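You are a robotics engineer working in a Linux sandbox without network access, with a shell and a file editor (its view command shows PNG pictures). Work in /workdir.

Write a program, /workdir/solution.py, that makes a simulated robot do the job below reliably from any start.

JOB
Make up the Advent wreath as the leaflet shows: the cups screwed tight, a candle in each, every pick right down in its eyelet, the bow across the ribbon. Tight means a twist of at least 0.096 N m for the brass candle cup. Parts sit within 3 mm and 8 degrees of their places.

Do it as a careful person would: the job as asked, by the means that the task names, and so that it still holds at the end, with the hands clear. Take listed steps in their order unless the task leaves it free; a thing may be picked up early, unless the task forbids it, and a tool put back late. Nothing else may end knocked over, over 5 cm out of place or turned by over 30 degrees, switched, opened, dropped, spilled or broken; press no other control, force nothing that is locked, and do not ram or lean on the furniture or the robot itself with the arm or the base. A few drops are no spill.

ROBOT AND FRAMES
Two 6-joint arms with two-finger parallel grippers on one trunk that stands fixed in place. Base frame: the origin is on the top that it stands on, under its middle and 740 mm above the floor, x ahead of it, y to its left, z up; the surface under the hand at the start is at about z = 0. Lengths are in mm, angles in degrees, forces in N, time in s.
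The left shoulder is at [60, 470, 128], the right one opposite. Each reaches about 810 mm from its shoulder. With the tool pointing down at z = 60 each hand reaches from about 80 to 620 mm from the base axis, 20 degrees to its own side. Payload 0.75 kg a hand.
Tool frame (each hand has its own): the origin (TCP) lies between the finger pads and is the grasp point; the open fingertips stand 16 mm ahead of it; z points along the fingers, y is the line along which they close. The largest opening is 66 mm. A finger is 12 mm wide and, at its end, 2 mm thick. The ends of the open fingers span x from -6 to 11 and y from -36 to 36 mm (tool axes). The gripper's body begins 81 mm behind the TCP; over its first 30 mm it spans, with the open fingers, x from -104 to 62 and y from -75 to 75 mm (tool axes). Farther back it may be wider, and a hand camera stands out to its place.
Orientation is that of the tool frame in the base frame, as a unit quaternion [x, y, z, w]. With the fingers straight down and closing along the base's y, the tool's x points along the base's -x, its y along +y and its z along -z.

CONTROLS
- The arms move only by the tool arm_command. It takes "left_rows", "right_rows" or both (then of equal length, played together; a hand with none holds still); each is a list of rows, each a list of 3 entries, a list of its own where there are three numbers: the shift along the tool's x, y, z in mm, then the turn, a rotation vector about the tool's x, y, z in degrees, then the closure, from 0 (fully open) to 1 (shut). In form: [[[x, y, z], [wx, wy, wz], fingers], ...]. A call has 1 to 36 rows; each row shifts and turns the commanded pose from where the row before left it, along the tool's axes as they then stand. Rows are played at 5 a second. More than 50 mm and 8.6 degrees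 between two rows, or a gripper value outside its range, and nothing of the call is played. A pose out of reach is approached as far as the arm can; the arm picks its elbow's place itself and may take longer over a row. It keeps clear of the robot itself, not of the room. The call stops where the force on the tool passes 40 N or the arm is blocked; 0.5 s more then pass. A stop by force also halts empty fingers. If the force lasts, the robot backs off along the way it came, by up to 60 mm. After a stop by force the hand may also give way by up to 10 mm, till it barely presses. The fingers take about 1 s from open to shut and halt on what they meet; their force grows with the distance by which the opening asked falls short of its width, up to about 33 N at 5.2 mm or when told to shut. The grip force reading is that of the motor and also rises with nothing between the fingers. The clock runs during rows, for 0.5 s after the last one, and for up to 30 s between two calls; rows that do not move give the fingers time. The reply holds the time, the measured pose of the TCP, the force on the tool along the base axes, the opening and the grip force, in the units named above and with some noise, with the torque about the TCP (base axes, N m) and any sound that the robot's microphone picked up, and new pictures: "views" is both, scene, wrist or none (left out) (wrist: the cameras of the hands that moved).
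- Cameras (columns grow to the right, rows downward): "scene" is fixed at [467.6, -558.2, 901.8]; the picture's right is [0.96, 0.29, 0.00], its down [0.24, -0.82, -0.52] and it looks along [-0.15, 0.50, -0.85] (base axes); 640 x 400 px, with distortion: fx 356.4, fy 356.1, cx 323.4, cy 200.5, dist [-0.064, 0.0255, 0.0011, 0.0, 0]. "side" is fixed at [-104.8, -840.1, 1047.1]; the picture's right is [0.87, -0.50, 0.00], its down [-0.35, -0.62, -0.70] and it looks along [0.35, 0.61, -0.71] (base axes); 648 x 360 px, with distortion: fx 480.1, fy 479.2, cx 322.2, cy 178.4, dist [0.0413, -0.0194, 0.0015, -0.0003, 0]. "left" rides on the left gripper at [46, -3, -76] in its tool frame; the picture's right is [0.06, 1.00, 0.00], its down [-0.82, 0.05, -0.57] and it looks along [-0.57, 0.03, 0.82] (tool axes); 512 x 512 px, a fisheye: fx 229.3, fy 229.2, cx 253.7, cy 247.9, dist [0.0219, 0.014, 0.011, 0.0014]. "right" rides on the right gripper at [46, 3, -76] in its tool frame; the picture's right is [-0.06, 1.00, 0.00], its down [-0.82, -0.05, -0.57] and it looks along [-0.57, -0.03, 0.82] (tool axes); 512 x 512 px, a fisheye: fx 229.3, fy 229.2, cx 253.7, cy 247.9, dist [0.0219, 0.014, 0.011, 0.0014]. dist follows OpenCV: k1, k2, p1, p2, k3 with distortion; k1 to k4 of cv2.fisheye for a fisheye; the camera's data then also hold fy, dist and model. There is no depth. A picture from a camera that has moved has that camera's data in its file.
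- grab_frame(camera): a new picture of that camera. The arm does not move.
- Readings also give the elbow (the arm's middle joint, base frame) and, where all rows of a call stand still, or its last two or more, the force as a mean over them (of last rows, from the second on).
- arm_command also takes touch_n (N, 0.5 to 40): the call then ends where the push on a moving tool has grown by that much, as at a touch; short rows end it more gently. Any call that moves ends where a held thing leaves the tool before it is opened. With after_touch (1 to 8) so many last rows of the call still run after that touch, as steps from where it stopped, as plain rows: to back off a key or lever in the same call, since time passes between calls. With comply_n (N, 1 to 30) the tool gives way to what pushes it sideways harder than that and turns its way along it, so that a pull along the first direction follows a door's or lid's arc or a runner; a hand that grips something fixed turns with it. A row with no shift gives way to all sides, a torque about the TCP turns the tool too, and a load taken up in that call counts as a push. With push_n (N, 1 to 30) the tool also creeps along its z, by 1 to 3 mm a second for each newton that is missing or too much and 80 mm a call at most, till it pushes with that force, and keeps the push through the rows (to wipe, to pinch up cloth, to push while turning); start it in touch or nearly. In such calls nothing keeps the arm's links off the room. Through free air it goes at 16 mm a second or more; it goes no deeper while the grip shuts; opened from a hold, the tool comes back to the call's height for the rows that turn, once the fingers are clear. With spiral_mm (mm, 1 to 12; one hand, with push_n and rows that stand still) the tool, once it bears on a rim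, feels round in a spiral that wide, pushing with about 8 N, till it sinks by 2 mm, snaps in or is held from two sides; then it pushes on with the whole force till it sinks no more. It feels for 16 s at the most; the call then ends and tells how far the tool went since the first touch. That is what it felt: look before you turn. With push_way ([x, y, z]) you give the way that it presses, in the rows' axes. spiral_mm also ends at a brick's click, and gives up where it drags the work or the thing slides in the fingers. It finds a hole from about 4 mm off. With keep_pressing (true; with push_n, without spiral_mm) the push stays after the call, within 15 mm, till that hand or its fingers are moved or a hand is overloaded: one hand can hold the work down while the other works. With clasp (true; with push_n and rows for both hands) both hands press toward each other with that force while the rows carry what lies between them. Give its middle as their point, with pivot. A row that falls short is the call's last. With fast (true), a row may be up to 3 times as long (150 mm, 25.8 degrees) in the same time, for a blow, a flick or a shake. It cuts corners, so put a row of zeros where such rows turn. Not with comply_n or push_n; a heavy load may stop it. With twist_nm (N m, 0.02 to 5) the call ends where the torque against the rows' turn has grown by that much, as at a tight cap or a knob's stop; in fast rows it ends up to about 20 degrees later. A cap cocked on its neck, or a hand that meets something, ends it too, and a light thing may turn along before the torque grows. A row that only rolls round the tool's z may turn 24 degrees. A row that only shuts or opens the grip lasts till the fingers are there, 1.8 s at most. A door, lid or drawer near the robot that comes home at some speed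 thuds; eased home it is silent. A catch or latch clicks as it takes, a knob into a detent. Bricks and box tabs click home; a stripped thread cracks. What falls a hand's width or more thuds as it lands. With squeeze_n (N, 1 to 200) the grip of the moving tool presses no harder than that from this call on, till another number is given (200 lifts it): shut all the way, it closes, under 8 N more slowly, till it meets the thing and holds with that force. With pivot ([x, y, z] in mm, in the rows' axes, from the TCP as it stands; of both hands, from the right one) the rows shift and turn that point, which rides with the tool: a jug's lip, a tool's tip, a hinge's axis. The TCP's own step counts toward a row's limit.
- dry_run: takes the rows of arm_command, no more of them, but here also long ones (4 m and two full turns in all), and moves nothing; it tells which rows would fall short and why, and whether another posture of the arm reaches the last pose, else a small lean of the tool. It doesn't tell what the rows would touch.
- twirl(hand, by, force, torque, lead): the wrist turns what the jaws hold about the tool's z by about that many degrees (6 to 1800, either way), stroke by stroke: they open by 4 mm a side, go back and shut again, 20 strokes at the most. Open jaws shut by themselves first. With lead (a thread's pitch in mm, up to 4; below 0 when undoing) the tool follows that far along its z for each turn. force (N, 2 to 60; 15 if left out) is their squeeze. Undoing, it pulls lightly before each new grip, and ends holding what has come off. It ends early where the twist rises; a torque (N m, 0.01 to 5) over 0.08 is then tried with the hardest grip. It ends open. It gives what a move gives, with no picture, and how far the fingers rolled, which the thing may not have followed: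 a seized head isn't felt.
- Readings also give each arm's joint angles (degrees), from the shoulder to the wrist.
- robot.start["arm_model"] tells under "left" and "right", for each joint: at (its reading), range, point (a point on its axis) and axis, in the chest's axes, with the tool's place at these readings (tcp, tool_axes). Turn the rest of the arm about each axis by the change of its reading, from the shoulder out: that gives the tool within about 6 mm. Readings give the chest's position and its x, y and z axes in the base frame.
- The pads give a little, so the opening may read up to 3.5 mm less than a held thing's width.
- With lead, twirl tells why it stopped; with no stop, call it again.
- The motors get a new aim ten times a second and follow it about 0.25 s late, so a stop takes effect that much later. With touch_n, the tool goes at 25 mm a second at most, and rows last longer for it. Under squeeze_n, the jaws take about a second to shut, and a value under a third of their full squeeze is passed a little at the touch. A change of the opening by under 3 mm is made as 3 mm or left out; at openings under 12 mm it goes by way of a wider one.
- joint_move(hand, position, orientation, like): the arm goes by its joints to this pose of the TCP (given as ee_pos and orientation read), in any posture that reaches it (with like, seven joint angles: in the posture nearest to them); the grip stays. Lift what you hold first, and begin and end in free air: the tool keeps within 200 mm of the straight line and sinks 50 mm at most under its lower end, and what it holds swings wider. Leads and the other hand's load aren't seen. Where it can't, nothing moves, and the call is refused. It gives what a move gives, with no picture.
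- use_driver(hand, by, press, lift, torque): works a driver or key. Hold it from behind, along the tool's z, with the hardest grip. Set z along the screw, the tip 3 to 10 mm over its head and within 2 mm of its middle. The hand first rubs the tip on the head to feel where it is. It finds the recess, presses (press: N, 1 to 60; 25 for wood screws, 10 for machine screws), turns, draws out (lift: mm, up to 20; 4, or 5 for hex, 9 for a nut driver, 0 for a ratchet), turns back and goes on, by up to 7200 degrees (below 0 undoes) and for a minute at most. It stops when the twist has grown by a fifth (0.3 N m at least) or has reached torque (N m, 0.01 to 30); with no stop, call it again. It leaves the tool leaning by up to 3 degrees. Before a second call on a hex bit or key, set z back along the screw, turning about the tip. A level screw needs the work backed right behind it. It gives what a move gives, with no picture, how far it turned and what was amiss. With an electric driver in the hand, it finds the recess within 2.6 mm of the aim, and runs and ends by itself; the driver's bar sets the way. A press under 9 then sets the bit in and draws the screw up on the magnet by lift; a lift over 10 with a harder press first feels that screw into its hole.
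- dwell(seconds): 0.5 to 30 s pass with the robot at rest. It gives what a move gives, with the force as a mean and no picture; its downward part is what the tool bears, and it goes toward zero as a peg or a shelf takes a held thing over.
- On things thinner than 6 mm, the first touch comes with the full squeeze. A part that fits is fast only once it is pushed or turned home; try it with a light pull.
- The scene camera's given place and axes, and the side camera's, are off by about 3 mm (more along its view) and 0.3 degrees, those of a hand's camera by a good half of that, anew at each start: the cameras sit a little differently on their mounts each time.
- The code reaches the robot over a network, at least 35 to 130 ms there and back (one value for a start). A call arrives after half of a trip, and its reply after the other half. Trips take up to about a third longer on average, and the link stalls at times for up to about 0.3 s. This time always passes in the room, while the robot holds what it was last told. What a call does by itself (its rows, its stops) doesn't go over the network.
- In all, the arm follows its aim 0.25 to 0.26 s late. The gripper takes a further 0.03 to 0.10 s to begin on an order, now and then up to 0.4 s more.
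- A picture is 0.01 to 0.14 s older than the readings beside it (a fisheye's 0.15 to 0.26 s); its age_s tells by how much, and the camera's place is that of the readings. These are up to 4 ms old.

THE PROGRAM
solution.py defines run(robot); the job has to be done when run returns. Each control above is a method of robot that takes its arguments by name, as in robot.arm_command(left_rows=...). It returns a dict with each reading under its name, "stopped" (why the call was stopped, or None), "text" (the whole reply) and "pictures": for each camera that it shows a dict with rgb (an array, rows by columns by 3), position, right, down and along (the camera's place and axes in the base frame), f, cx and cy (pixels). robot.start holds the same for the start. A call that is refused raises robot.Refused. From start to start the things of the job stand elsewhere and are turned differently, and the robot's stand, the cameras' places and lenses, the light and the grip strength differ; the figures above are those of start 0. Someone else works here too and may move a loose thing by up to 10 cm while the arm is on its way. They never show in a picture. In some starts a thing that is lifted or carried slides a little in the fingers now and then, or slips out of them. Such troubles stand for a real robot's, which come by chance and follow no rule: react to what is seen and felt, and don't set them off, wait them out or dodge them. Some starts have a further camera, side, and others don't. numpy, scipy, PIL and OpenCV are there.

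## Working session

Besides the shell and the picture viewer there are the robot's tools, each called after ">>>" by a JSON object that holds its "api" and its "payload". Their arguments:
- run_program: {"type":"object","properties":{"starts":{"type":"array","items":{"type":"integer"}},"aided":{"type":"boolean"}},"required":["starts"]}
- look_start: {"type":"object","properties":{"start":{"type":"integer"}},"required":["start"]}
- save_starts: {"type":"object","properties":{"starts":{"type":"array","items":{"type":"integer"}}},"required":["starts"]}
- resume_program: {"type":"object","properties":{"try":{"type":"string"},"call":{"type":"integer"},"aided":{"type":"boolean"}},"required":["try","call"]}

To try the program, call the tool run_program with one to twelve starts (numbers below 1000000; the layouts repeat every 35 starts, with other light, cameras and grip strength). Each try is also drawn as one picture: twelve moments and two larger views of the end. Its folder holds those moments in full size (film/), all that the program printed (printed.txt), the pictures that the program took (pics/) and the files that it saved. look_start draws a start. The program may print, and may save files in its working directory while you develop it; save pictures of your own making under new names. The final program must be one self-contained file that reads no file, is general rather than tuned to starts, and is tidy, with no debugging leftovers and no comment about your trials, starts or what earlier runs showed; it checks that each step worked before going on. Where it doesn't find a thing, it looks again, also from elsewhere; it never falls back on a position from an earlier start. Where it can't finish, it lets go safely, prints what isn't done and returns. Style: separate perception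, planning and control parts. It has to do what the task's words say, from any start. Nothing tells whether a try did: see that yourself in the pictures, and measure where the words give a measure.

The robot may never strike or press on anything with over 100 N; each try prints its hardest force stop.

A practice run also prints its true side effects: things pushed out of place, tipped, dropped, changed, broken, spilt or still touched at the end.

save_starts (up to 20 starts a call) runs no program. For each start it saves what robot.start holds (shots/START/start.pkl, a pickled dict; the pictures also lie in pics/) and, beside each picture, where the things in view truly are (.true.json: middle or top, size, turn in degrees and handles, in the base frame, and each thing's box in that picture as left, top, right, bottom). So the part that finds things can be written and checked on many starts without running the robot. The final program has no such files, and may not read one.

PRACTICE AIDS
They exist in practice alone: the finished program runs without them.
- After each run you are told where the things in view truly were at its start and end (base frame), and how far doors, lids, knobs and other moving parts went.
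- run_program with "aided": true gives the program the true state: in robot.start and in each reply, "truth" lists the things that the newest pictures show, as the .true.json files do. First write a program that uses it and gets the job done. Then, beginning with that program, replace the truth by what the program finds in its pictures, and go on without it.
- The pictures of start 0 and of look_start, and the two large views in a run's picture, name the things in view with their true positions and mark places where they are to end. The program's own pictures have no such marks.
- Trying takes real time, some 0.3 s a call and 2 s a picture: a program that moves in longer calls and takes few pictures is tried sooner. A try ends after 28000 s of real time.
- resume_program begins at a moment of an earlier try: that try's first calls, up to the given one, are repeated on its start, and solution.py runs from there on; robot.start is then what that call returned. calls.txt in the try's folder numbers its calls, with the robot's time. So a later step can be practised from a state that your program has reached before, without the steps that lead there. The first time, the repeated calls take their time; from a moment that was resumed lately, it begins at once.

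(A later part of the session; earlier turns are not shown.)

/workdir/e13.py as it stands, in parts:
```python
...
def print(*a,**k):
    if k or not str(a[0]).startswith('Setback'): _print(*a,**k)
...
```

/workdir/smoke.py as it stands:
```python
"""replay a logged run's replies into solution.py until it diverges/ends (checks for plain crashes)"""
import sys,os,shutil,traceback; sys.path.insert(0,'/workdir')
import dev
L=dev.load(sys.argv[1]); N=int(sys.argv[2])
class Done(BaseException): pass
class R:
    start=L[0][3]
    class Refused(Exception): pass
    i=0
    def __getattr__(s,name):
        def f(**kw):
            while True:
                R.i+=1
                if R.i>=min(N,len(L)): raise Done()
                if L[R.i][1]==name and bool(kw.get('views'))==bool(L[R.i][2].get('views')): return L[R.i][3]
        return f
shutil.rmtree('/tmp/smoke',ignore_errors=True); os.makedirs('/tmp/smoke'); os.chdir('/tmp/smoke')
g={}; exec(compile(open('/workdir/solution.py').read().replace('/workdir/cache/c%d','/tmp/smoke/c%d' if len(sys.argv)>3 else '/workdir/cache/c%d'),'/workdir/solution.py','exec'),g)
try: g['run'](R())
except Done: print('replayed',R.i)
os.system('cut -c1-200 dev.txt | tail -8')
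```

>>> {"api": "run_program", "payload": {"starts": [40,41,44,49,57,58,67,68,56,59,37,53], "aided": true}}

```text
start 40: the simulator could not run this start; take another

start 41: the program ran to its end; ended at 709 s after 386 calls; force stops 0; side effects: none; picture: runs/023_start41/film.png
truly, at the start (base frame, mm): fir ring middle [382.0, -31.0, 32.0], turned -90.0 degrees; advent candle middle [466.0, 149.0, 63.0], turned -90.0 degrees; advent candle middle [467.0, 209.0, 63.0], turned -90.0 degrees; advent candle middle [467.0, 269.0, 63.0], turned -90.0 degrees; advent candle middle [468.0, 329.0, 63.0], turned -90.0 degrees; red bauble pick middle [444.0, -221.0, 40.0], turned -90.0 degrees; pine cone pick middle [474.0, -283.0, 43.0], turned 99.0 degrees; gold bauble pick middle [443.0, -381.0, 40.0], turned -90.0 degrees; gold bauble pick middle [354.0, -220.0, 40.0], turned -90.0 degrees; red bauble pick middle [353.0, -300.0, 40.0], turned -90.0 degrees; pine cone pick middle [386.0, -388.0, 43.0], turned 135.0 degrees; stiff bow pick middle [184.0, -263.0, 14.0], turned 91.0 degrees; brass candle cup middle [381.0, 158.0, 28.0], turned -87.0 degrees; brass candle cup middle [393.0, 298.0, 28.0], turned 128.0 degrees; brass candle cup middle [251.0, 202.0, 28.0], turned 57.0 degrees; brass candle cup middle [264.0, 322.0, 28.0], turned 133.0 degrees
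truly, at the end (base frame, mm): fir ring middle [384.0, -32.0, 32.0], turned -92.0 degrees; advent candle middle [447.0, -102.0, 107.0], turned 157.0 degrees; advent candle middle [467.0, 209.0, 63.0], turned -90.0 degrees; advent candle middle [467.0, 269.0, 63.0], turned -90.0 degrees; advent candle middle [468.0, 329.0, 63.0], turned -90.0 degrees; red bauble pick middle [444.0, -221.0, 40.0], turned -90.0 degrees; pine cone pick middle [404.0, -124.0, 57.0], turned 123.0 degrees; gold bauble pick middle [443.0, -381.0, 40.0], turned -90.0 degrees; gold bauble pick middle [354.0, -220.0, 40.0], turned -90.0 degrees; red bauble pick middle [354.0, -300.0, 40.0], turned -90.0 degrees; pine cone pick middle [386.0, -388.0, 43.0], turned 135.0 degrees; stiff bow pick middle [287.0, -29.0, 44.0], turned 89.0 degrees; brass candle cup middle [447.0, -102.0, 60.0], turned -124.0 degrees; brass candle cup middle [393.0, 298.0, 28.0], turned 128.0 degrees; brass candle cup middle [251.0, 202.0, 28.0], turned 57.0 degrees; brass candle cup middle [265.0, 322.0, 28.0], turned 133.0 degrees
The wreath is made up.

start 44: the program ran to its end; ended at 1065 s after 600 calls; force stops 0; side effects: none; picture: runs/023_start44/film.png
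truly, at the start (base frame, mm): fir ring middle [380.0, -51.0, 32.0], turned -89.0 degrees; advent candle middle [458.0, 131.0, 63.0], turned -89.0 degrees; advent candle middle [456.0, 191.0, 63.0], turned -89.0 degrees; advent candle middle [455.0, 251.0, 63.0], turned -89.0 degrees; advent candle middle [453.0, 311.0, 63.0], turned -89.0 degrees; red bauble pick middle [469.0, -261.0, 39.0], turned 18.0 degrees; pine cone pick middle [449.0, -319.0, 45.0], turned -89.0 degrees; gold bauble pick middle [451.0, -399.0, 40.0], turned -89.0 degrees; gold bauble pick middle [357.0, -241.0, 40.0], turned -89.0 degrees; red bauble pick middle [359.0, -321.0, 40.0], turned -89.0 degrees; pine cone pick middle [361.0, -401.0, 45.0], turned -89.0 degrees; stiff bow pick middle [198.0, -322.0, 19.0], turned 6.0 degrees; brass candle cup middle [387.0, 157.0, 28.0], turned 25.0 degrees; brass candle cup middle [345.0, 288.0, 28.0], turned 132.0 degrees; brass candle cup middle [260.0, 152.0, 28.0], turned -69.0 degrees; brass candle cup middle [264.0, 271.0, 28.0], turned -89.0 degrees
truly, at the end (base frame, mm): fir ring middle [383.0, -53.0, 32.0], turned -91.0 degrees; advent candle middle [458.0, 131.0, 63.0], turned -89.0 degrees; advent candle middle [457.0, 191.0, 63.0], turned -89.0 degrees; advent candle middle [455.0, 251.0, 63.0], turned -89.0 degrees; advent candle middle [454.0, 311.0, 63.0], turned -89.0 degrees; red bauble pick middle [615.0, -327.0, 11.0], turned -118.0 degrees; pine cone pick middle [450.0, -319.0, 45.0], turned -89.0 degrees; gold bauble pick middle [452.0, -399.0, 40.0], turned -89.0 degrees; gold bauble pick middle [358.0, -241.0, 40.0], turned -89.0 degrees; red bauble pick middle [360.0, -321.0, 40.0], turned -89.0 degrees; pine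 cone pick middle [362.0, -401.0, 45.0], turned -89.0 degrees; stiff bow pick middle [199.0, -322.0, 19.0], turned 6.0 degrees; brass candle cup middle [449.0, 13.0, 60.0], turned -10.0 degrees; brass candle cup middle [356.0, 230.0, 28.0], turned 138.0 degrees; brass candle cup middle [447.0, -122.0, 60.0], turned -100.0 degrees; brass candle cup middle [312.0, -119.0, 60.0], turned -135.0 degrees
Not done: bow.

start 49: the program did not end by itself; ended at 104 s after 58 calls; force stops 0; side effects: none; picture: runs/023_start49/film.png
truly, at the start (base frame, mm): fir ring middle [351.0, -7.0, 32.0], turned -179.0 degrees; advent candle middle [442.0, 195.0, 63.0], turned -91.0 degrees; advent candle middle [443.0, 255.0, 63.0], turned -91.0 degrees; advent candle middle [444.0, 315.0, 63.0], turned -91.0 degrees; advent candle middle [445.0, 375.0, 63.0], turned -91.0 degrees; red bauble pick middle [451.0, -201.0, 38.0], turned -3.0 degrees; pine cone pick middle [415.0, -255.0, 45.0], turned -91.0 degrees; gold bauble pick middle [403.0, -358.0, 38.0], turned -46.0 degrees; gold bauble pick middle [326.0, -174.0, 40.0], turned -91.0 degrees; red bauble pick middle [325.0, -254.0, 40.0], turned -91.0 degrees; pine cone pick middle [293.0, -313.0, 43.0], turned 0.0 degrees; stiff bow pick middle [109.0, -267.0, 18.0], turned -94.0 degrees; brass candle cup middle [380.0, 190.0, 28.0], turned 45.0 degrees; brass candle cup middle [335.0, 346.0, 28.0], turned 4.0 degrees; brass candle cup middle [278.0, 234.0, 28.0], turned -11.0 degrees; brass candle cup middle [251.0, 334.0, 28.0], turned 74.0 degrees
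truly, at the end (base frame, mm): fir ring middle [351.0, -7.0, 32.0], turned -179.0 degrees; advent candle middle [442.0, 195.0, 63.0], turned -91.0 degrees; advent candle middle [443.0, 255.0, 63.0], turned -91.0 degrees; advent candle middle [444.0, 315.0, 63.0], turned -91.0 degrees; advent candle middle [445.0, 375.0, 63.0], turned -91.0 degrees; red bauble pick middle [451.0, -201.0, 38.0], turned -3.0 degrees; pine cone pick middle [415.0, -255.0, 45.0], turned -91.0 degrees; gold bauble pick middle [403.0, -358.0, 38.0], turned -46.0 degrees; gold bauble pick middle [326.0, -174.0, 40.0], turned -91.0 degrees; red bauble pick middle [325.0, -254.0, 40.0], turned -91.0 degrees; pine cone pick middle [293.0, -313.0, 43.0], turned 0.0 degrees; stiff bow pick middle [109.0, -267.0, 18.0], turned -94.0 degrees; brass candle cup middle [380.0, 190.0, 28.0], turned 45.0 degrees; brass candle cup middle [335.0, 346.0, 28.0], turned 4.0 degrees; brass candle cup middle [278.0, 234.0, 28.0], turned -11.0 degrees; brass candle cup middle [251.0, 334.0, 28.0], turned 74.0 degrees

start 57: the program ran to its end; ended at 690 s after 386 calls; force stops 0; side effects: none; picture: runs/023_start57/film.png
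truly, at the start (base frame, mm): fir ring middle [362.0, -1.0, 32.0], turned -89.0 degrees; advent candle middle [442.0, 180.0, 63.0], turned -89.0 degrees; advent candle middle [441.0, 240.0, 63.0], turned -89.0 degrees; advent candle middle [440.0, 300.0, 63.0], turned -89.0 degrees; advent candle middle [440.0, 360.0, 63.0], turned -89.0 degrees; red bauble pick middle [428.0, -190.0, 40.0], turned -89.0 degrees; pine cone pick middle [429.0, -270.0, 45.0], turned -89.0 degrees; gold bauble pick middle [408.0, -374.0, 38.0], turned 64.0 degrees; gold bauble pick middle [338.0, -192.0, 40.0], turned -89.0 degrees; red bauble pick middle [304.0, -243.0, 38.0], turned -174.0 degrees; pine cone pick middle [321.0, -360.0, 44.0], turned -50.0 degrees; stiff bow pick middle [250.0, -161.0, 30.0], turned 170.0 degrees; brass candle cup middle [347.0, 198.0, 28.0], turned -89.0 degrees; brass candle cup middle [380.0, 284.0, 28.0], turned 112.0 degrees; brass candle cup middle [253.0, 211.0, 28.0], turned 152.0 degrees; brass candle cup middle [191.0, 380.0, 28.0], turned -162.0 degrees
truly, at the end (base frame, mm): fir ring middle [364.0, -1.0, 32.0], turned -91.0 degrees; advent candle middle [294.0, -67.0, 107.0], turned -143.0 degrees; advent candle middle [441.0, 240.0, 63.0], turned -89.0 degrees; advent candle middle [440.0, 300.0, 63.0], turned -89.0 degrees; advent candle middle [440.0, 360.0, 63.0], turned -89.0 degrees; red bauble pick middle [428.0, -190.0, 40.0], turned -89.0 degrees; pine cone pick middle [385.0, -93.0, 57.0], turned -24.0 degrees; gold bauble pick middle [408.0, -374.0, 38.0], turned 64.0 degrees; gold bauble pick middle [338.0, -192.0, 40.0], turned -89.0 degrees; red bauble pick middle [304.0, -243.0, 38.0], turned -174.0 degrees;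 pine cone pick middle [267.0, -330.0, 30.0], turned 136.0 degrees; stiff bow pick middle [250.0, -161.0, 30.0], turned 170.0 degrees; brass candle cup middle [294.0, -67.0, 60.0], turned -117.0 degrees; brass candle cup middle [380.0, 284.0, 28.0], turned 112.0 degrees; brass candle cup middle [253.0, 211.0, 28.0], turned 152.0 degrees; brass candle cup middle [191.0, 380.0, 28.0], turned -162.0 degrees
The wreath is made up.

start 58: the program ran to its end; ended at 1090 s after 621 calls; force stops 0; side effects: none; picture: runs/023_start58/film.png
truly, at the start (base frame, mm): fir ring middle [364.0, -42.0, 32.0], turned -92.0 degrees; advent candle middle [453.0, 135.0, 63.0], turned -92.0 degrees; advent candle middle [455.0, 195.0, 63.0], turned -92.0 degrees; advent candle middle [457.0, 255.0, 63.0], turned -92.0 degrees; advent candle middle [459.0, 315.0, 63.0], turned -92.0 degrees; red bauble pick middle [434.0, -213.0, 39.0], turned 137.0 degrees; pine cone pick middle [453.0, -284.0, 43.0], turned 137.0 degrees; gold bauble pick middle [439.0, -395.0, 38.0], turned -14.0 degrees; gold bauble pick middle [330.0, -231.0, 40.0], turned -92.0 degrees; red bauble pick middle [327.0, -311.0, 40.0], turned -92.0 degrees; pine cone pick middle [286.0, -404.0, 43.0], turned -133.0 degrees; stiff bow pick middle [187.0, -268.0, 20.0], turned 19.0 degrees; brass candle cup middle [330.0, 174.0, 28.0], turned 122.0 degrees; brass candle cup middle [352.0, 257.0, 28.0], turned 58.0 degrees; brass candle cup middle [172.0, 194.0, 20.0], turned -139.0 degrees; brass candle cup middle [245.0, 341.0, 28.0], turned -133.0 degrees
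truly, at the end (base frame, mm): fir ring middle [362.0, -41.0, 32.0], turned -93.0 degrees; advent candle middle [453.0, 135.0, 63.0], turned -92.0 degrees; advent candle middle [455.0, 195.0, 63.0], turned -92.0 degrees; advent candle middle [457.0, 255.0, 63.0], turned -92.0 degrees; advent candle middle [459.0, 315.0, 63.0], turned -92.0 degrees; red bauble pick middle [483.0, -143.0, 23.0], turned 37.0 degrees; pine cone pick middle [453.0, -284.0, 43.0], turned 137.0 degrees; gold bauble pick middle [439.0, -395.0, 38.0], turned -14.0 degrees; gold bauble pick middle [330.0, -231.0, 40.0], turned -92.0 degrees; red bauble pick middle [327.0, -311.0, 40.0], turned -92.0 degrees; pine cone pick middle [286.0, -404.0, 43.0], turned -133.0 degrees; stiff bow pick middle [187.0, -268.0, 20.0], turned 19.0 degrees; brass candle cup middle [430.0, 23.0, 60.0], turned 134.0 degrees; brass candle cup middle [424.0, -111.0, 60.0], turned -46.0 degrees; brass candle cup middle [289.0, -104.0, 60.0], turned -53.0 degrees; brass candle cup middle [245.0, 341.0, 28.0], turned -133.0 degrees
Not done: cup.

start 67: the simulator could not run this start; take another

start 68: the program ran to its end; ended at 980 s after 489 calls; force stops 0; side effects: none; picture: runs/023_start68/film.png
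truly, at the start (base frame, mm): fir ring middle [278.0, 0.0, 32.0], turned -180.0 degrees; advent candle middle [427.0, 197.0, 63.0], turned -88.0 degrees; advent candle middle [425.0, 257.0, 63.0], turned -88.0 degrees; advent candle middle [423.0, 317.0, 63.0], turned -88.0 degrees; advent candle middle [421.0, 377.0, 63.0], turned -88.0 degrees; red bauble pick middle [417.0, -173.0, 40.0], turned -88.0 degrees; pine cone pick middle [419.0, -253.0, 45.0], turned -88.0 degrees; gold bauble pick middle [383.0, -348.0, 38.0], turned -2.0 degrees; gold bauble pick middle [327.0, -175.0, 40.0], turned -88.0 degrees; red bauble pick middle [329.0, -255.0, 40.0], turned -88.0 degrees; pine cone pick middle [332.0, -335.0, 45.0], turned -88.0 degrees; stiff bow pick middle [234.0, -290.0, 28.0], turned -111.0 degrees; brass candle cup middle [345.0, 188.0, 28.0], turned -93.0 degrees; brass candle cup middle [313.0, 276.0, 28.0], turned 85.0 degrees; brass candle cup middle [147.0, 206.0, 17.0], turned -130.0 degrees; brass candle cup middle [216.0, 396.0, 28.0], turned 108.0 degrees
truly, at the end (base frame, mm): fir ring middle [277.0, 5.0, 32.0], turned 179.0 degrees; advent candle middle [427.0, 197.0, 63.0], turned -88.0 degrees; advent candle middle [425.0, 257.0, 63.0], turned -88.0 degrees; advent candle middle [423.0, 317.0, 63.0], turned -88.0 degrees; advent candle middle [422.0, 377.0, 63.0], turned -88.0 degrees; red bauble pick middle [417.0, -173.0, 40.0], turned -88.0 degrees; pine cone pick middle [419.0, -253.0, 45.0], turned -88.0 degrees; gold bauble pick middle [383.0, -348.0, 38.0], turned -2.0 degrees; gold bauble pick middle [327.0, -176.0, 40.0], turned -88.0 degrees; red bauble pick middle [330.0, -256.0, 40.0], turned -88.0 degrees; pine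 cone pick middle [332.0, -336.0, 45.0], turned -88.0 degrees; stiff bow pick middle [279.0, 103.0, 44.0], turned 179.0 degrees; brass candle cup middle [209.0, -58.0, 60.0], turned -127.0 degrees; brass candle cup middle [272.0, 322.0, 28.0], turned 78.0 degrees; brass candle cup middle [147.0, 206.0, 17.0], turned -130.0 degrees; brass candle cup middle [211.0, 76.0, 60.0], turned 40.0 degrees
Not done: pine cone.

start 56: the simulator could not run this start; take another

start 59: the simulator could not run this start; take another

start 37: the program ran to its end; ended at 783 s after 401 calls; force stops 0; side effects: none; picture: runs/023_start37/film.png
truly, at the start (base frame, mm): fir ring middle [364.0, -86.0, 32.0], turned 84.0 degrees; advent candle middle [463.0, 96.0, 63.0], turned -91.0 degrees; advent candle middle [465.0, 156.0, 63.0], turned -91.0 degrees; advent candle middle [466.0, 216.0, 63.0], turned -91.0 degrees; advent candle middle [467.0, 276.0, 63.0], turned -91.0 degrees; red bauble pick middle [436.0, -274.0, 40.0], turned -91.0 degrees; pine cone pick middle [434.0, -354.0, 45.0], turned -91.0 degrees; gold bauble pick middle [587.0, -433.0, 11.0], turned 123.0 degrees; gold bauble pick middle [346.0, -272.0, 40.0], turned -91.0 degrees; red bauble pick middle [345.0, -352.0, 40.0], turned -91.0 degrees; pine cone pick middle [343.0, -432.0, 45.0], turned -91.0 degrees; stiff bow pick middle [174.0, -286.0, 18.0], turned 63.0 degrees; brass candle cup middle [407.0, 109.0, 28.0], turned -155.0 degrees; brass candle cup middle [404.0, 217.0, 28.0], turned 114.0 degrees; brass candle cup middle [229.0, 124.0, 28.0], turned -128.0 degrees; brass candle cup middle [223.0, 270.0, 28.0], turned 85.0 degrees
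truly, at the end (base frame, mm): fir ring middle [361.0, -93.0, 32.0], turned 81.0 degrees; advent candle middle [441.0, -38.0, 107.0], turned -87.0 degrees; advent candle middle [465.0, 156.0, 63.0], turned -91.0 degrees; advent candle middle [466.0, 216.0, 63.0], turned -91.0 degrees; advent candle middle [467.0, 276.0, 63.0], turned -91.0 degrees; red bauble pick middle [436.0, -274.0, 40.0], turned -91.0 degrees; pine cone pick middle [355.0, 1.0, 57.0], turned -63.0 degrees; gold bauble pick middle [277.0, -54.0, 52.0], turned -60.0 degrees; gold bauble pick middle [346.0, -272.0, 40.0], turned -91.0 degrees; red bauble pick middle [345.0, -352.0, 40.0], turned -91.0 degrees; pine cone pick middle [343.0, -432.0, 45.0], turned -91.0 degrees; stiff bow pick middle [174.0, -286.0, 18.0], turned 63.0 degrees; brass candle cup middle [441.0, -38.0, 60.0], turned 165.0 degrees; brass candle cup middle [404.0, 217.0, 28.0], turned 114.0 degrees; brass candle cup middle [229.0, 124.0, 28.0], turned -128.0 degrees; brass candle cup middle [223.0, 270.0, 28.0], turned 85.0 degrees
The wreath is made up.

start 53: the program ran to its end; ended at 721 s after 405 calls; force stops 0; side effects: none; picture: runs/023_start53/film.png
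truly, at the start (base frame, mm): fir ring middle [360.0, -60.0, 32.0], turned -87.0 degrees; advent candle middle [435.0, 123.0, 63.0], turned -87.0 degrees; advent candle middle [432.0, 183.0, 63.0], turned -87.0 degrees; advent candle middle [430.0, 243.0, 63.0], turned -87.0 degrees; advent candle middle [427.0, 303.0, 63.0], turned -87.0 degrees; red bauble pick middle [461.0, -247.0, 38.0], turned -150.0 degrees; pine cone pick middle [562.0, -361.0, 14.0], turned 60.0 degrees; gold bauble pick middle [408.0, -427.0, 38.0], turned 156.0 degrees; gold bauble pick middle [341.0, -251.0, 40.0], turned -87.0 degrees; red bauble pick middle [345.0, -331.0, 40.0], turned -87.0 degrees; pine cone pick middle [348.0, -411.0, 45.0], turned -87.0 degrees; stiff bow pick middle [183.0, -336.0, 18.0], turned -78.0 degrees; brass candle cup middle [332.0, 131.0, 28.0], turned -31.0 degrees; brass candle cup middle [374.0, 267.0, 28.0], turned -120.0 degrees; brass candle cup middle [205.0, 172.0, 28.0], turned 84.0 degrees; brass candle cup middle [231.0, 319.0, 28.0], turned 96.0 degrees
truly, at the end (base frame, mm): fir ring middle [360.0, -62.0, 32.0], turned -87.0 degrees; advent candle middle [294.0, -133.0, 107.0], turned -154.0 degrees; advent candle middle [432.0, 183.0, 63.0], turned -87.0 degrees; advent candle middle [430.0, 243.0, 63.0], turned -87.0 degrees; advent candle middle [427.0, 303.0, 63.0], turned -87.0 degrees; red bauble pick middle [461.0, -247.0, 38.0], turned -150.0 degrees; pine cone pick middle [387.0, -152.0, 57.0], turned -105.0 degrees; gold bauble pick middle [408.0, -428.0, 38.0], turned 156.0 degrees; gold bauble pick middle [341.0, -251.0, 40.0], turned -87.0 degrees; red bauble pick middle [345.0, -331.0, 40.0], turned -87.0 degrees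; pine cone pick middle [349.0, -411.0, 45.0], turned -87.0 degrees; stiff bow pick middle [183.0, -336.0, 18.0], turned -78.0 degrees; brass candle cup middle [294.0, -133.0, 60.0], turned -61.0 degrees; brass candle cup middle [374.0, 267.0, 28.0], turned -120.0 degrees; brass candle cup middle [205.0, 172.0, 28.0], turned 84.0 degrees; brass candle cup middle [231.0, 319.0, 28.0], turned 96.0 degrees
The wreath is made up.
```

```bash
cd /workdir; free -m; cat /sys/fs/cgroup/memory.max /sys/fs/cgroup/memory.peak /sys/fs/cgroup/memory.events 2>/dev/null; ls -d runs/023*; ls -la runs/023_start49 runs/023_start40; cat runs/023_start49/printed.txt | tail -5; tail -3 runs/023_start49/calls.txt | cut -c1-200; cat runs/023_start49/dev.txt; grep -H -E "TROUBLE|EXC|=====" runs/023*/dev.txt | sed 's/runs.023_start//; s/.dev.txt//' | cut -c1-110
```

```text
               total        used        free      shared  buff/cache   available
Mem:            3984         354        3590          13         269        3630
Swap:              0           0           0
runs/023_start37
runs/023_start40
runs/023_start41
runs/023_start44
runs/023_start49
runs/023_start53
runs/023_start56
runs/023_start57
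runs/023_start58
runs/023_start59
runs/023_start67
runs/023_start68
runs/023_start40:
total 2064
drwxr-xr-x  4 agent agent    4096 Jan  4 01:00 .
drwxr-xr-x 78 agent agent    4096 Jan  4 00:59 ..
drwxr-xr-x  2 agent agent    4096 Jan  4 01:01 .link
-rw-r--r--  1 agent agent      52 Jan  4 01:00 dev.txt
-rw-r--r--  1 agent agent 1963066 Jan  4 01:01 log.pkl
drwxr-xr-x  2 agent agent    4096 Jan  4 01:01 pics
-rw-r--r--  1 agent agent       0 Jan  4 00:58 printed.txt
-rw-r--r--  1 agent agent  106370 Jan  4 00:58 solution.py
-rw-r--r--  1 agent agent   14784 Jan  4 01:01 views.pkl

runs/023_start49:
total 3536
drwxr-xr-x  4 agent agent    4096 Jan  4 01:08 .
drwxr-xr-x 78 agent agent    4096 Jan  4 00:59 ..
-rw-r--r--  1 agent agent    1264 Jan  1  1970 calls.txt
-rw-r--r--  1 agent agent      51 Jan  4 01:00 dev.txt
drwxr-xr-x  2 agent agent    4096 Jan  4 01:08 film
-rw-r--r--  1 agent agent 1433091 Jan  1  1970 film.png
-rw-r--r--  1 agent agent 2032239 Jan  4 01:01 log.pkl
drwxr-xr-x  2 agent agent    4096 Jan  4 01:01 pics
-rw-r--r--  1 agent agent       0 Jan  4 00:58 printed.txt
-rw-r--r--  1 agent agent  106370 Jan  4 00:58 solution.py
-rw-r--r--  1 agent agent   14784 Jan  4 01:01 views.pkl
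56 100.9 s arm_command
57 102.7 s arm_command
58 103.5 s arm_command
29 62 misfit 0.277221047666258 [349.4  -5.1   1.6]
37:58 143 ===== cup 0
37:253 500 ===== gold bauble 7
37:300 589 ===== candle 0
37:344 674 ===== pine cone 6
41:58 106 ===== bow 4
41:116 222 ===== cup 1
41:280 511 ===== candle 1
41:328 595 ===== pine cone 6
44:58 109 ===== cup 0
44:227 429 ===== cup 1
44:395 715 ===== cup 2
53:58 106 ===== cup 0
53:222 405 ===== pine cone 6
53:352 626 ===== candle 0
57:58 110 ===== cup 0
57:222 428 ===== candle 0
57:266 501 ===== pine cone 6
58:58 109 ===== cup 0
58:223 407 ===== cup 1
58:423 746 ===== cup 2
68:58 143 ===== cup 0
68:220 460 ===== cup 1
68:393 768 ===== bow 4
```

```bash
cd /workdir && cat src/p30_view.py; /usr/bin/time -v python smoke.py 023_start44 70 nocache 2>&1 | grep -E "Maximum res|Elapsed"; python -c "
import resource,numpy,cv2,scipy.optimize,scipy.spatial
print(resource.getrusage(0).ru_maxrss/1024)"
```

```text
# ======================================================================================
# Perception: pictures
# ======================================================================================

def ramp(values, middle, width):
    return np.clip((values - middle) / width, -1, 1)


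def blur(image, sigma):
    return cv2.GaussianBlur(image, (0, 0), sigma)


def disc(radius):
    return cv2.getStructuringElement(cv2.MORPH_ELLIPSE, (2 * round(radius) + 1,) * 2)


class View:
    """A hand camera's picture with the arm's state at that moment."""

    def __init__(self, kin, picture, reading, opening, balance):
        self.kin, self.reading, self.opening = kin, reading, opening
        self.torques = kin.weight_torques(reading)
        self.rgb = blur(picture["rgb"].astype(np.float32), 0.7) * balance
        logs = np.log(self.rgb + 8)
        self.warmth, self.yellowness = logs[..., 0] - logs[..., 1], logs[..., 1] - logs[..., 2]
        self.maps = {}
        self.update()

    def camera(self, errors=None):
        return self.kin.forward(self.reading + self.kin.joint_errors(self.torques, errors)) @ self.kin.mount(errors)

    def update(self):
        """Take up the arm's latest calibration."""
        self._set_pose(self.camera(), with_fingers=True)

    def _set_pose(self, pose, with_fingers):
        self.pose, self.maps = pose, {}
        self.seen = np.zeros(self.warmth.shape, np.float32)
        cv2.circle(self.seen, np.int32(self.kin.lens.centre), 250, 1, -1)
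        self.seen[410:] = 0
        if with_fingers:
            self.hide_fingers(pose @ inverse(self.kin.mount()), self.opening)

    def of_load(self, kind):
        """The same view in the tool frame. The fingers only hide what is wider than their opening."""
        view = copy.copy(self)
        view._set_pose(self.kin.mount(), with_fingers=kind in (CUP, BOW))
        return view

    def hide_fingers(self, tool, opening):
        for body, side in itertools.product(FINGER, (1, -1)):
            points = np.concatenate([np.linspace(a, b, 4) for a, b in itertools.combinations(body, 2)])
            self._hide_hull(np.int32(np.round(self.project(place(tool, (points + Y * opening / 2) * (1, side, 1))))))

    def hide(self, part):
        pixels = np.int32(np.round(self.project(place(part.pose, part.kind.corners))))
        for piece, _ in part.kind.pieces:
            self._hide_hull(pixels[piece])

    def _hide_hull(self, pixels):
        hull = cv2.convexHull(pixels)
        cv2.fillConvexPoly(self.seen, hull, 0)
        cv2.polylines(self.seen, [hull], True, 0, 5)

    def project(self, points, pose=None):
        pose = self.pose if pose is None else pose
        return self.kin.lens.pixels((np.asarray(points) - pose[:3, 3]) @ pose[:3, :3])

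    def rays(self, pixels):
        return self.kin.lens.rays(pixels) @ self.pose[:3, :3].T

    def on_plane(self, pixels, z):
        rays = self.rays(pixels)
        return self.pose[:3, 3] + rays * ((z - self.pose[2, 3]) / np.minimum(rays[..., 2:], -1e-3))

    def evidence(self, surface):
        """For each pixel, from -1 to 1, how much it looks like that surface; 0 where hidden."""
        if surface not in self.maps:
            self.maps[surface] = np.float32(self._likeness(surface) * self.seen)
        return self.maps[surface]

    def _likeness(self, surface):
        warmth, yellowness = self.warmth, self.yellowness
        if surface == "fitting":
            return np.minimum(ramp(warmth, -0.08, 0.14), ramp(np.maximum(yellowness, 0) - warmth, -0.22, 0.14))
        if surface == "fir":
            return ramp(-warmth, 0.12, 0.1)
        if surface == "mat":
            return np.minimum(ramp(-warmth, 0.01, 0.03), ramp(-yellowness, 0.02, 0.03))
        if surface == "table":
            return np.minimum.reduce([ramp(warmth, 0.04, 0.03), ramp(-warmth, -0.22, 0.03), ramp(-yellowness, -0.2, 0.03)])
        if surface == "wood":
            wood = np.minimum.reduce([ramp(yellowness, 0.19, 0.03), ramp(-yellowness, -0.6, 0.05), ramp(warmth, 0.03, 0.03)])
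            return np.maximum(wood, np.minimum(ramp(warmth, 0.2, 0.03), 0))
        if surface == "stem":
            return np.minimum(ramp(yellowness - warmth, 0.2, 0.12), ramp(-warmth, 0.02, 0.04))
        if surface == "red":
            score = ramp(warmth - 1.5 * np.maximum(yellowness, -0.03), 0.28, 0.14)
            score = np.maximum(score, np.minimum(ramp(self.rgb[..., 0], 200, 25), ramp(-yellowness, -0.03, 0.03)).clip(-1, 0))
        elif surface == "gold":
            score = np.minimum(ramp(yellowness, 0.58, 0.12), ramp(warmth, 0.0, 0.06))
        else:
            warmth, hue = blur(warmth, 1), blur(warmth - yellowness, 1)
            brown = np.minimum.reduce([ramp(warmth, 0.17, 0.05), ramp(hue, -0.04, 0.04), ramp(-hue, -0.2, 0.06)])
            return cv2.morphologyEx(brown, cv2.MORPH_OPEN, np.ones((5, 5)))
        return cv2.morphologyEx(score, cv2.MORPH_CLOSE, np.ones((3, 3)))

    def sample(self, image, pixels):
        pixels = pixels.astype(np.float32)
        return cv2.remap(image, pixels[..., 0], pixels[..., 1], cv2.INTER_LINEAR)

    def from_above(self, image, middle, cells, size, z):
        """The image laid onto a level plane: a grid of x (rows) by y (columns) round the middle."""
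        steps = np.arange(-cells, cells + 1) * size
        x, y = np.meshgrid(middle[0] + steps, middle[1] + steps, indexing="ij")
        return self.sample(image, self.project(np.stack([x, y, np.full_like(x, z)], -1)))


def white_balance(rgb):
    """Gains that give the blue-grey work mat its usual colour."""
    pixels = blur(rgb.astype(np.float32), 2)[::3, ::3].reshape(-1, 3)
    pixels = pixels[(pixels.min(1) > 60) & (pixels.max(1) < 1.35 * pixels.min(1))]
    blueness = pixels[:, 2] / pixels[:, 0]
    mat = np.median(pixels[blueness > np.percentile(blueness, 95) - 0.06], axis=0)
    return (np.array([0.93, 1.0, 1.08]) * mat[1] / mat).astype(np.float32)


# ======================================================================================
# Perception: the ring
# ======================================================================================

def band_kernel(inside, outside, size):
    """Filter that answers 1 where a band of radii is positive and the bands round it are negative."""
    cells = int(outside[-1][1] / size) + 1
    radius = np.hypot(*np.mgrid[-cells:cells + 1, -cells:cells + 1]) * size
    within = (radius >= inside[0]) & (radius < inside[1])
    around = sum((radius >= a) & (radius < b) for a, b in outside)
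    return (within / within.sum() - around / around.sum()).astype(np.float32) / 2


def find_ring_middle(views):
    """Rough middle of the green ring, or None."""
    middle, cells, size = (350.0, 0.0), 110, 4.0
    green = sum(view.from_above(view.evidence("fir"), middle, cells, size, 40) for view in views) / len(views)
    answer = cv2.filter2D(green, -1, band_kernel((72, 120), ((0, 45), (145, 165)), size), borderType=cv2.BORDER_CONSTANT)
    best = np.unravel_index(answer.argmax(), answer.shape)
    return np.array(middle) + (np.array(best) - cells) * size if answer.max() > 0.15 else None


def free_seats(mounted):
    return [seat for seat in range(len(SEAT_ANGLES)) if seat not in [taken for _, taken in mounted]]


def match_ring(view, ring, mounted, slack, turns, scales=(1.0,)):
    """Best match of the free seats, the mounted parts and the ribbon near a guess: score, ring and scale."""
    size = 1.5
    reach, cells = int(slack / size), int((slack + 122 * max(scales)) / size) + 2

    @functools.cache
    def round_spots(surface, radius, z):
        image = view.from_above(view.evidence(surface), ring, cells, size, z)
        answer = np.maximum(cv2.filter2D(image, -1, band_kernel((0, radius), ((radius + 1, radius + 5),), size)), 0) ** 2
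        return blur(cv2.dilate(answer, np.ones((3, 3))), 1.2)

    red = 0.4 * cv2.blur(np.maximum(view.from_above(view.evidence("red"), ring, cells, size, RING_Z), 0), (7, 7))
    marks = [(red, radius, 0.0) for radius in (80, 110)]
    marks += [(round_spots("fitting", 14 if seat in STUDS else 8, RING_Z), RING_RADIUS, SEAT_ANGLES[seat])
              for seat in free_seats(mounted)]
    marks += [(round_spots(kind.colour, 22 if kind is CUP else 17, 61), RING_RADIUS, SEAT_ANGLES[seat])
              for kind, seat in mounted if kind not in (BOW, CANDLE)]
    best = (-1.0, ring, 1.0)
    for angle, scale in itertools.product(ring[2] + np.asarray(turns), scales):
        total = 0
        for answer, radius, offset in marks:
            i, j = np.round(cells + scale * radius * level(angle + offset)[:2] / size).astype(int)
            total = total + answer[i - reach:i + reach + 1, j - reach:j + reach + 1]
        if total.max() > best[0]:
            shift = (np.array(np.unravel_index(total.argmax(), total.shape)) - reach) * size
            best = (float(total.max()), np.r_[ring[:2] + shift, angle], scale)
    return best


SPOKES = np.array([level(k * np.pi / 16) for k in range(32)])


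def measure_seat(view, point, outline):
    """Pixel of the middle of a fitting near the point, or None. Its outline is its radius along each spoke."""
    steps = np.arange(-4, 4.01, 0.25)
    design = np.column_stack([SPOKES[:, :2], np.ones(32)])
    point = np.array(point)
    for _ in range(3):
        pixels = view.project(point + SPOKES[:, None] * (outline[:, None] + steps)[..., None])
        whiteness = view.sample(view.rgb, pixels).min(2)
        glaring = (whiteness[:, :8].min(1) > 190) & (outline > 10)
        profiles = np.where(glaring[:, None], ramp(whiteness, 140, 70) * view.sample(view.seen, pixels),
                            view.sample(view.evidence("fitting"), pixels))
        sums = np.cumsum(profiles, axis=1)
        last = np.minimum(sums.argmax(1), len(steps) - 2)
        good = (2 * sums.max(1) - sums[:, -1] > 8) & (last > 1) & (last < len(steps) - 3) & (profiles != 0).all(1)
        if good.sum() < 10:
            return None
        before, after = profiles[np.arange(32), last], profiles[np.arange(32), last + 1]
        edges = steps[last] + 0.25 * np.clip(before / np.maximum(before - after, 1e-3), 0, 1)
        weights = good.astype(float)
        for _ in range(6):
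            fit = np.linalg.solve((design.T * weights) @ design + np.diag([0.01, 0.01, 0.5]), (design.T * weights) @ edges)
            weights = good / (1 + ((edges - design @ fit) / 0.4) ** 2)
        point[:2] += fit[:2]
    return view.project(point) if weights.sum() > 15 and abs(fit[2]) < 2 else None


def measure_seats(view, ring, mounted, scale=1.0):
    """Pixels of those free seats that are seen clearly near the guess."""
    found, points = {}, seat_points(ring)
    points[:, :2] = ring[:2] + scale * (points[:, :2] - ring[:2])
    for seat in free_seats(mounted):
        under_ribbon = (seat == RIBBON_EYELET) & (np.abs(SPOKES @ level(ring[2])) > 0.8)
        pixel = measure_seat(view, points[seat], scale * np.where(under_ribbon, 6.9, 14.5 if seat in STUDS else 8.1))
        if pixel is not None:
            found[seat] = pixel
    return found


def calibrate(sightings, ring):
    """Fit the arms' errors and the ring's place to sightings of its seats; returns the ring and the misfit."""
    kins = list({id(view.kin): view.kin for view, _ in sightings}.values())
    count = len(Kinematics.ERROR_SPREAD)

    def misfit(values):
        points = seat_points(values[:3] * (1, 1, DEG))
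        errors = {id(kin): values[3 + i * count:3 + (i + 1) * count] * kin.ERROR_SPREAD for i, kin in enumerate(kins)}
        gaps = [view.project(points[list(found)], view.camera(errors[id(view.kin)])) - list(found.values())
                for view, found in sightings]
        return np.r_[np.concatenate(gaps).ravel() / 1.2, values[3:]]

    guess = np.concatenate([ring / (1, 1, DEG)] + [kin.errors / kin.ERROR_SPREAD for kin in kins])
    fit = least_squares(misfit, guess, loss="soft_l1", max_nfev=25, ftol=1e-4, diff_step=None)
    for i, kin in enumerate(kins):
        kin.errors = fit.x[3 + i * count:3 + (i + 1) * count] * kin.ERROR_SPREAD
    for view, _ in sightings:
        view.update()
    return fit.x[:3] * (1, 1, DEG), 1.2 * float(np.sqrt(np.mean(fit.fun[:-count * len(kins)] ** 2)))


def fit_ring(view, found, ring):
    """The ring's place and its height above the calibrated one, from the seats that one view shows."""
    def misfit(values):
        points = seat_points(ring + values[:3] * (1, 1, DEG)) + UP * values[3]
        return np.r_[(view.project(points[list(found)]) - list(found.values())).ravel() / 0.5, values / (8, 8, 2, 1.5)]

    values = least_squares(misfit, np.zeros(4), loss="soft_l1").x
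    return ring + values[:3] * (1, 1, DEG), values[3]
89.22265625
```

```bash
cd /workdir && cat rv.py; grep -n "class Lens" -A32 src/p10_geometry.py; cat >> smoke.py <<'E'
import resource; print('maxrss',resource.getrusage(0).ru_maxrss/1024,'cpu',resource.getrusage(0).ru_utime)
E
python smoke.py 023_start49 70 nocache | tail -3
```

```text
# rebuild the views and fits of a run
from lib import *
import glob
def _stream(p):
    out=[]
    if not glob.glob(p): return out
    with open(p,'rb') as f:
        while True:
            try: out.append(pickle.load(f))
            except EOFError: return out
class Run:
    def __init__(s,run):
        s.L={n:(name,kw,e) for n,name,kw,e in load(run)}; d=sorted(glob.glob(f'/workdir/runs/{run}*'),key=len)[0]
        s.start=s.L[0][2]; s.V={v[0]:v for v in _stream(d+'/views.pkl')}; s.F=_stream(d+'/fits.pkl')
        import os
        if os.path.exists(d+'/start.pkl'): s.start=pickle.load(open(d+'/start.pkl','rb'))
    def view(s,n):
        name,kw,e=s.L[n]; h=kw.get('camera') or ('left' if 'left_rows' in kw else 'right'); kin=Kinematics(s.start,h); _,pose,err,reading,opening=s.V[n]; kin.errors=err
        v=View(kin,e['pictures'][h],reading,opening,white_balance(s.start['pictures'][h]['rgb'])); v.n=n; v.truth=e.get('truth'); v.tool=v.pose@inverse(kin.mount()); return v
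    def fit(s,n):
        for m,tag,name,pose,rim in s.F:
            if m==n: return Part([k for k in KINDS if k.name==name][0],pose),rim
def over(view,part,text='',half=None,floor=-np.inf):
    half=half or part.kind.size+4
    w=Window(view,part.middle,half,half/150); im=w.cut(np.ascontiguousarray(view.rgb[...,::-1])); im=np.uint8(255*(np.clip(im,0,255)/255)**.7)
    d=w.draw(part.kind,part.pose,floor)
    for k,col in((0,(255,255,0)),(1,(0,255,255))):
        for c in cv2.findContours(np.uint8(d[...,k]>.5),cv2.RETR_LIST,cv2.CHAIN_APPROX_NONE)[0]:
            c=c[::3,0]; im[c[:,1],c[:,0]]=col
    return lab(im,text)
np.set_printoptions(precision=1,suppress=True,linewidth=200)
def unpack(X):
    kin=Kinematics.__new__(Kinematics); kin.__dict__.update(X['kin']); L=[c for c in globals().values() if isinstance(c,type) and hasattr(c,'pixels')][0]; kin.lens=L.__new__(L); kin.lens.__dict__.update(X['kin']['lens'])
    return View(kin,X['pic'],X['reading'],X['opening'],X['bal']),Part([k for k in KINDS if k.name==X['kind']][0],X['pose'])
96:class Lens:
97-    """Projection of a fisheye camera."""
98-
99-    def __init__(self, picture):
100-        self.focal = np.array([picture["f"], picture["fy"]])
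101-        self.centre = np.array([picture["cx"], picture["cy"]])
102-        self.k = np.array(picture["dist"], float)
103-
104-    def _stretch(self, angle):
105-        a2 = angle * angle
106-        return 1 + a2 * (self.k[0] + a2 * (self.k[1] + a2 * (self.k[2] + a2 * self.k[3])))
107-
108-    def pixels(self, points):
109-        radius = np.hypot(points[..., 0], points[..., 1]) + 1e-9
110-        angle = np.arctan2(radius, points[..., 2])
111-        return points[..., :2] * (angle * self._stretch(angle) / radius)[..., None] * self.focal + self.centre
112-
113-    def rays(self, pixels):
114-        flat = (np.asarray(pixels, float) - self.centre) / self.focal
115-        radius = np.linalg.norm(flat, axis=-1) + 1e-9
116-        angle = radius
117-        for _ in range(10):
118-            angle = radius / self._stretch(angle)
119-        return np.concatenate([flat * (np.sin(angle) / radius)[..., None], np.cos(angle)[..., None]], -1)
120-
121-
122-class Kinematics:
123-    """One arm's chain of six joints, with the errors of its encoders and of its camera's mount."""
124-
125-    JOINTS = [0, 1, 3, 4, 5, 6]
126-    # Joint offsets, sag of four joints for each N m of weight, camera shift, camera turn.
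127-    ERROR_SPREAD = np.r_[np.array([1.5, 1.5, 1.5, 3, 3, 3, 0.06, 0.15, 0.5, 0.5]) * DEG, [2.0] * 3, [0.2 * DEG] * 3]
128-
58 104 ===== cup 0
replayed 59
maxrss 442.70703125 cpu 50.069492
```

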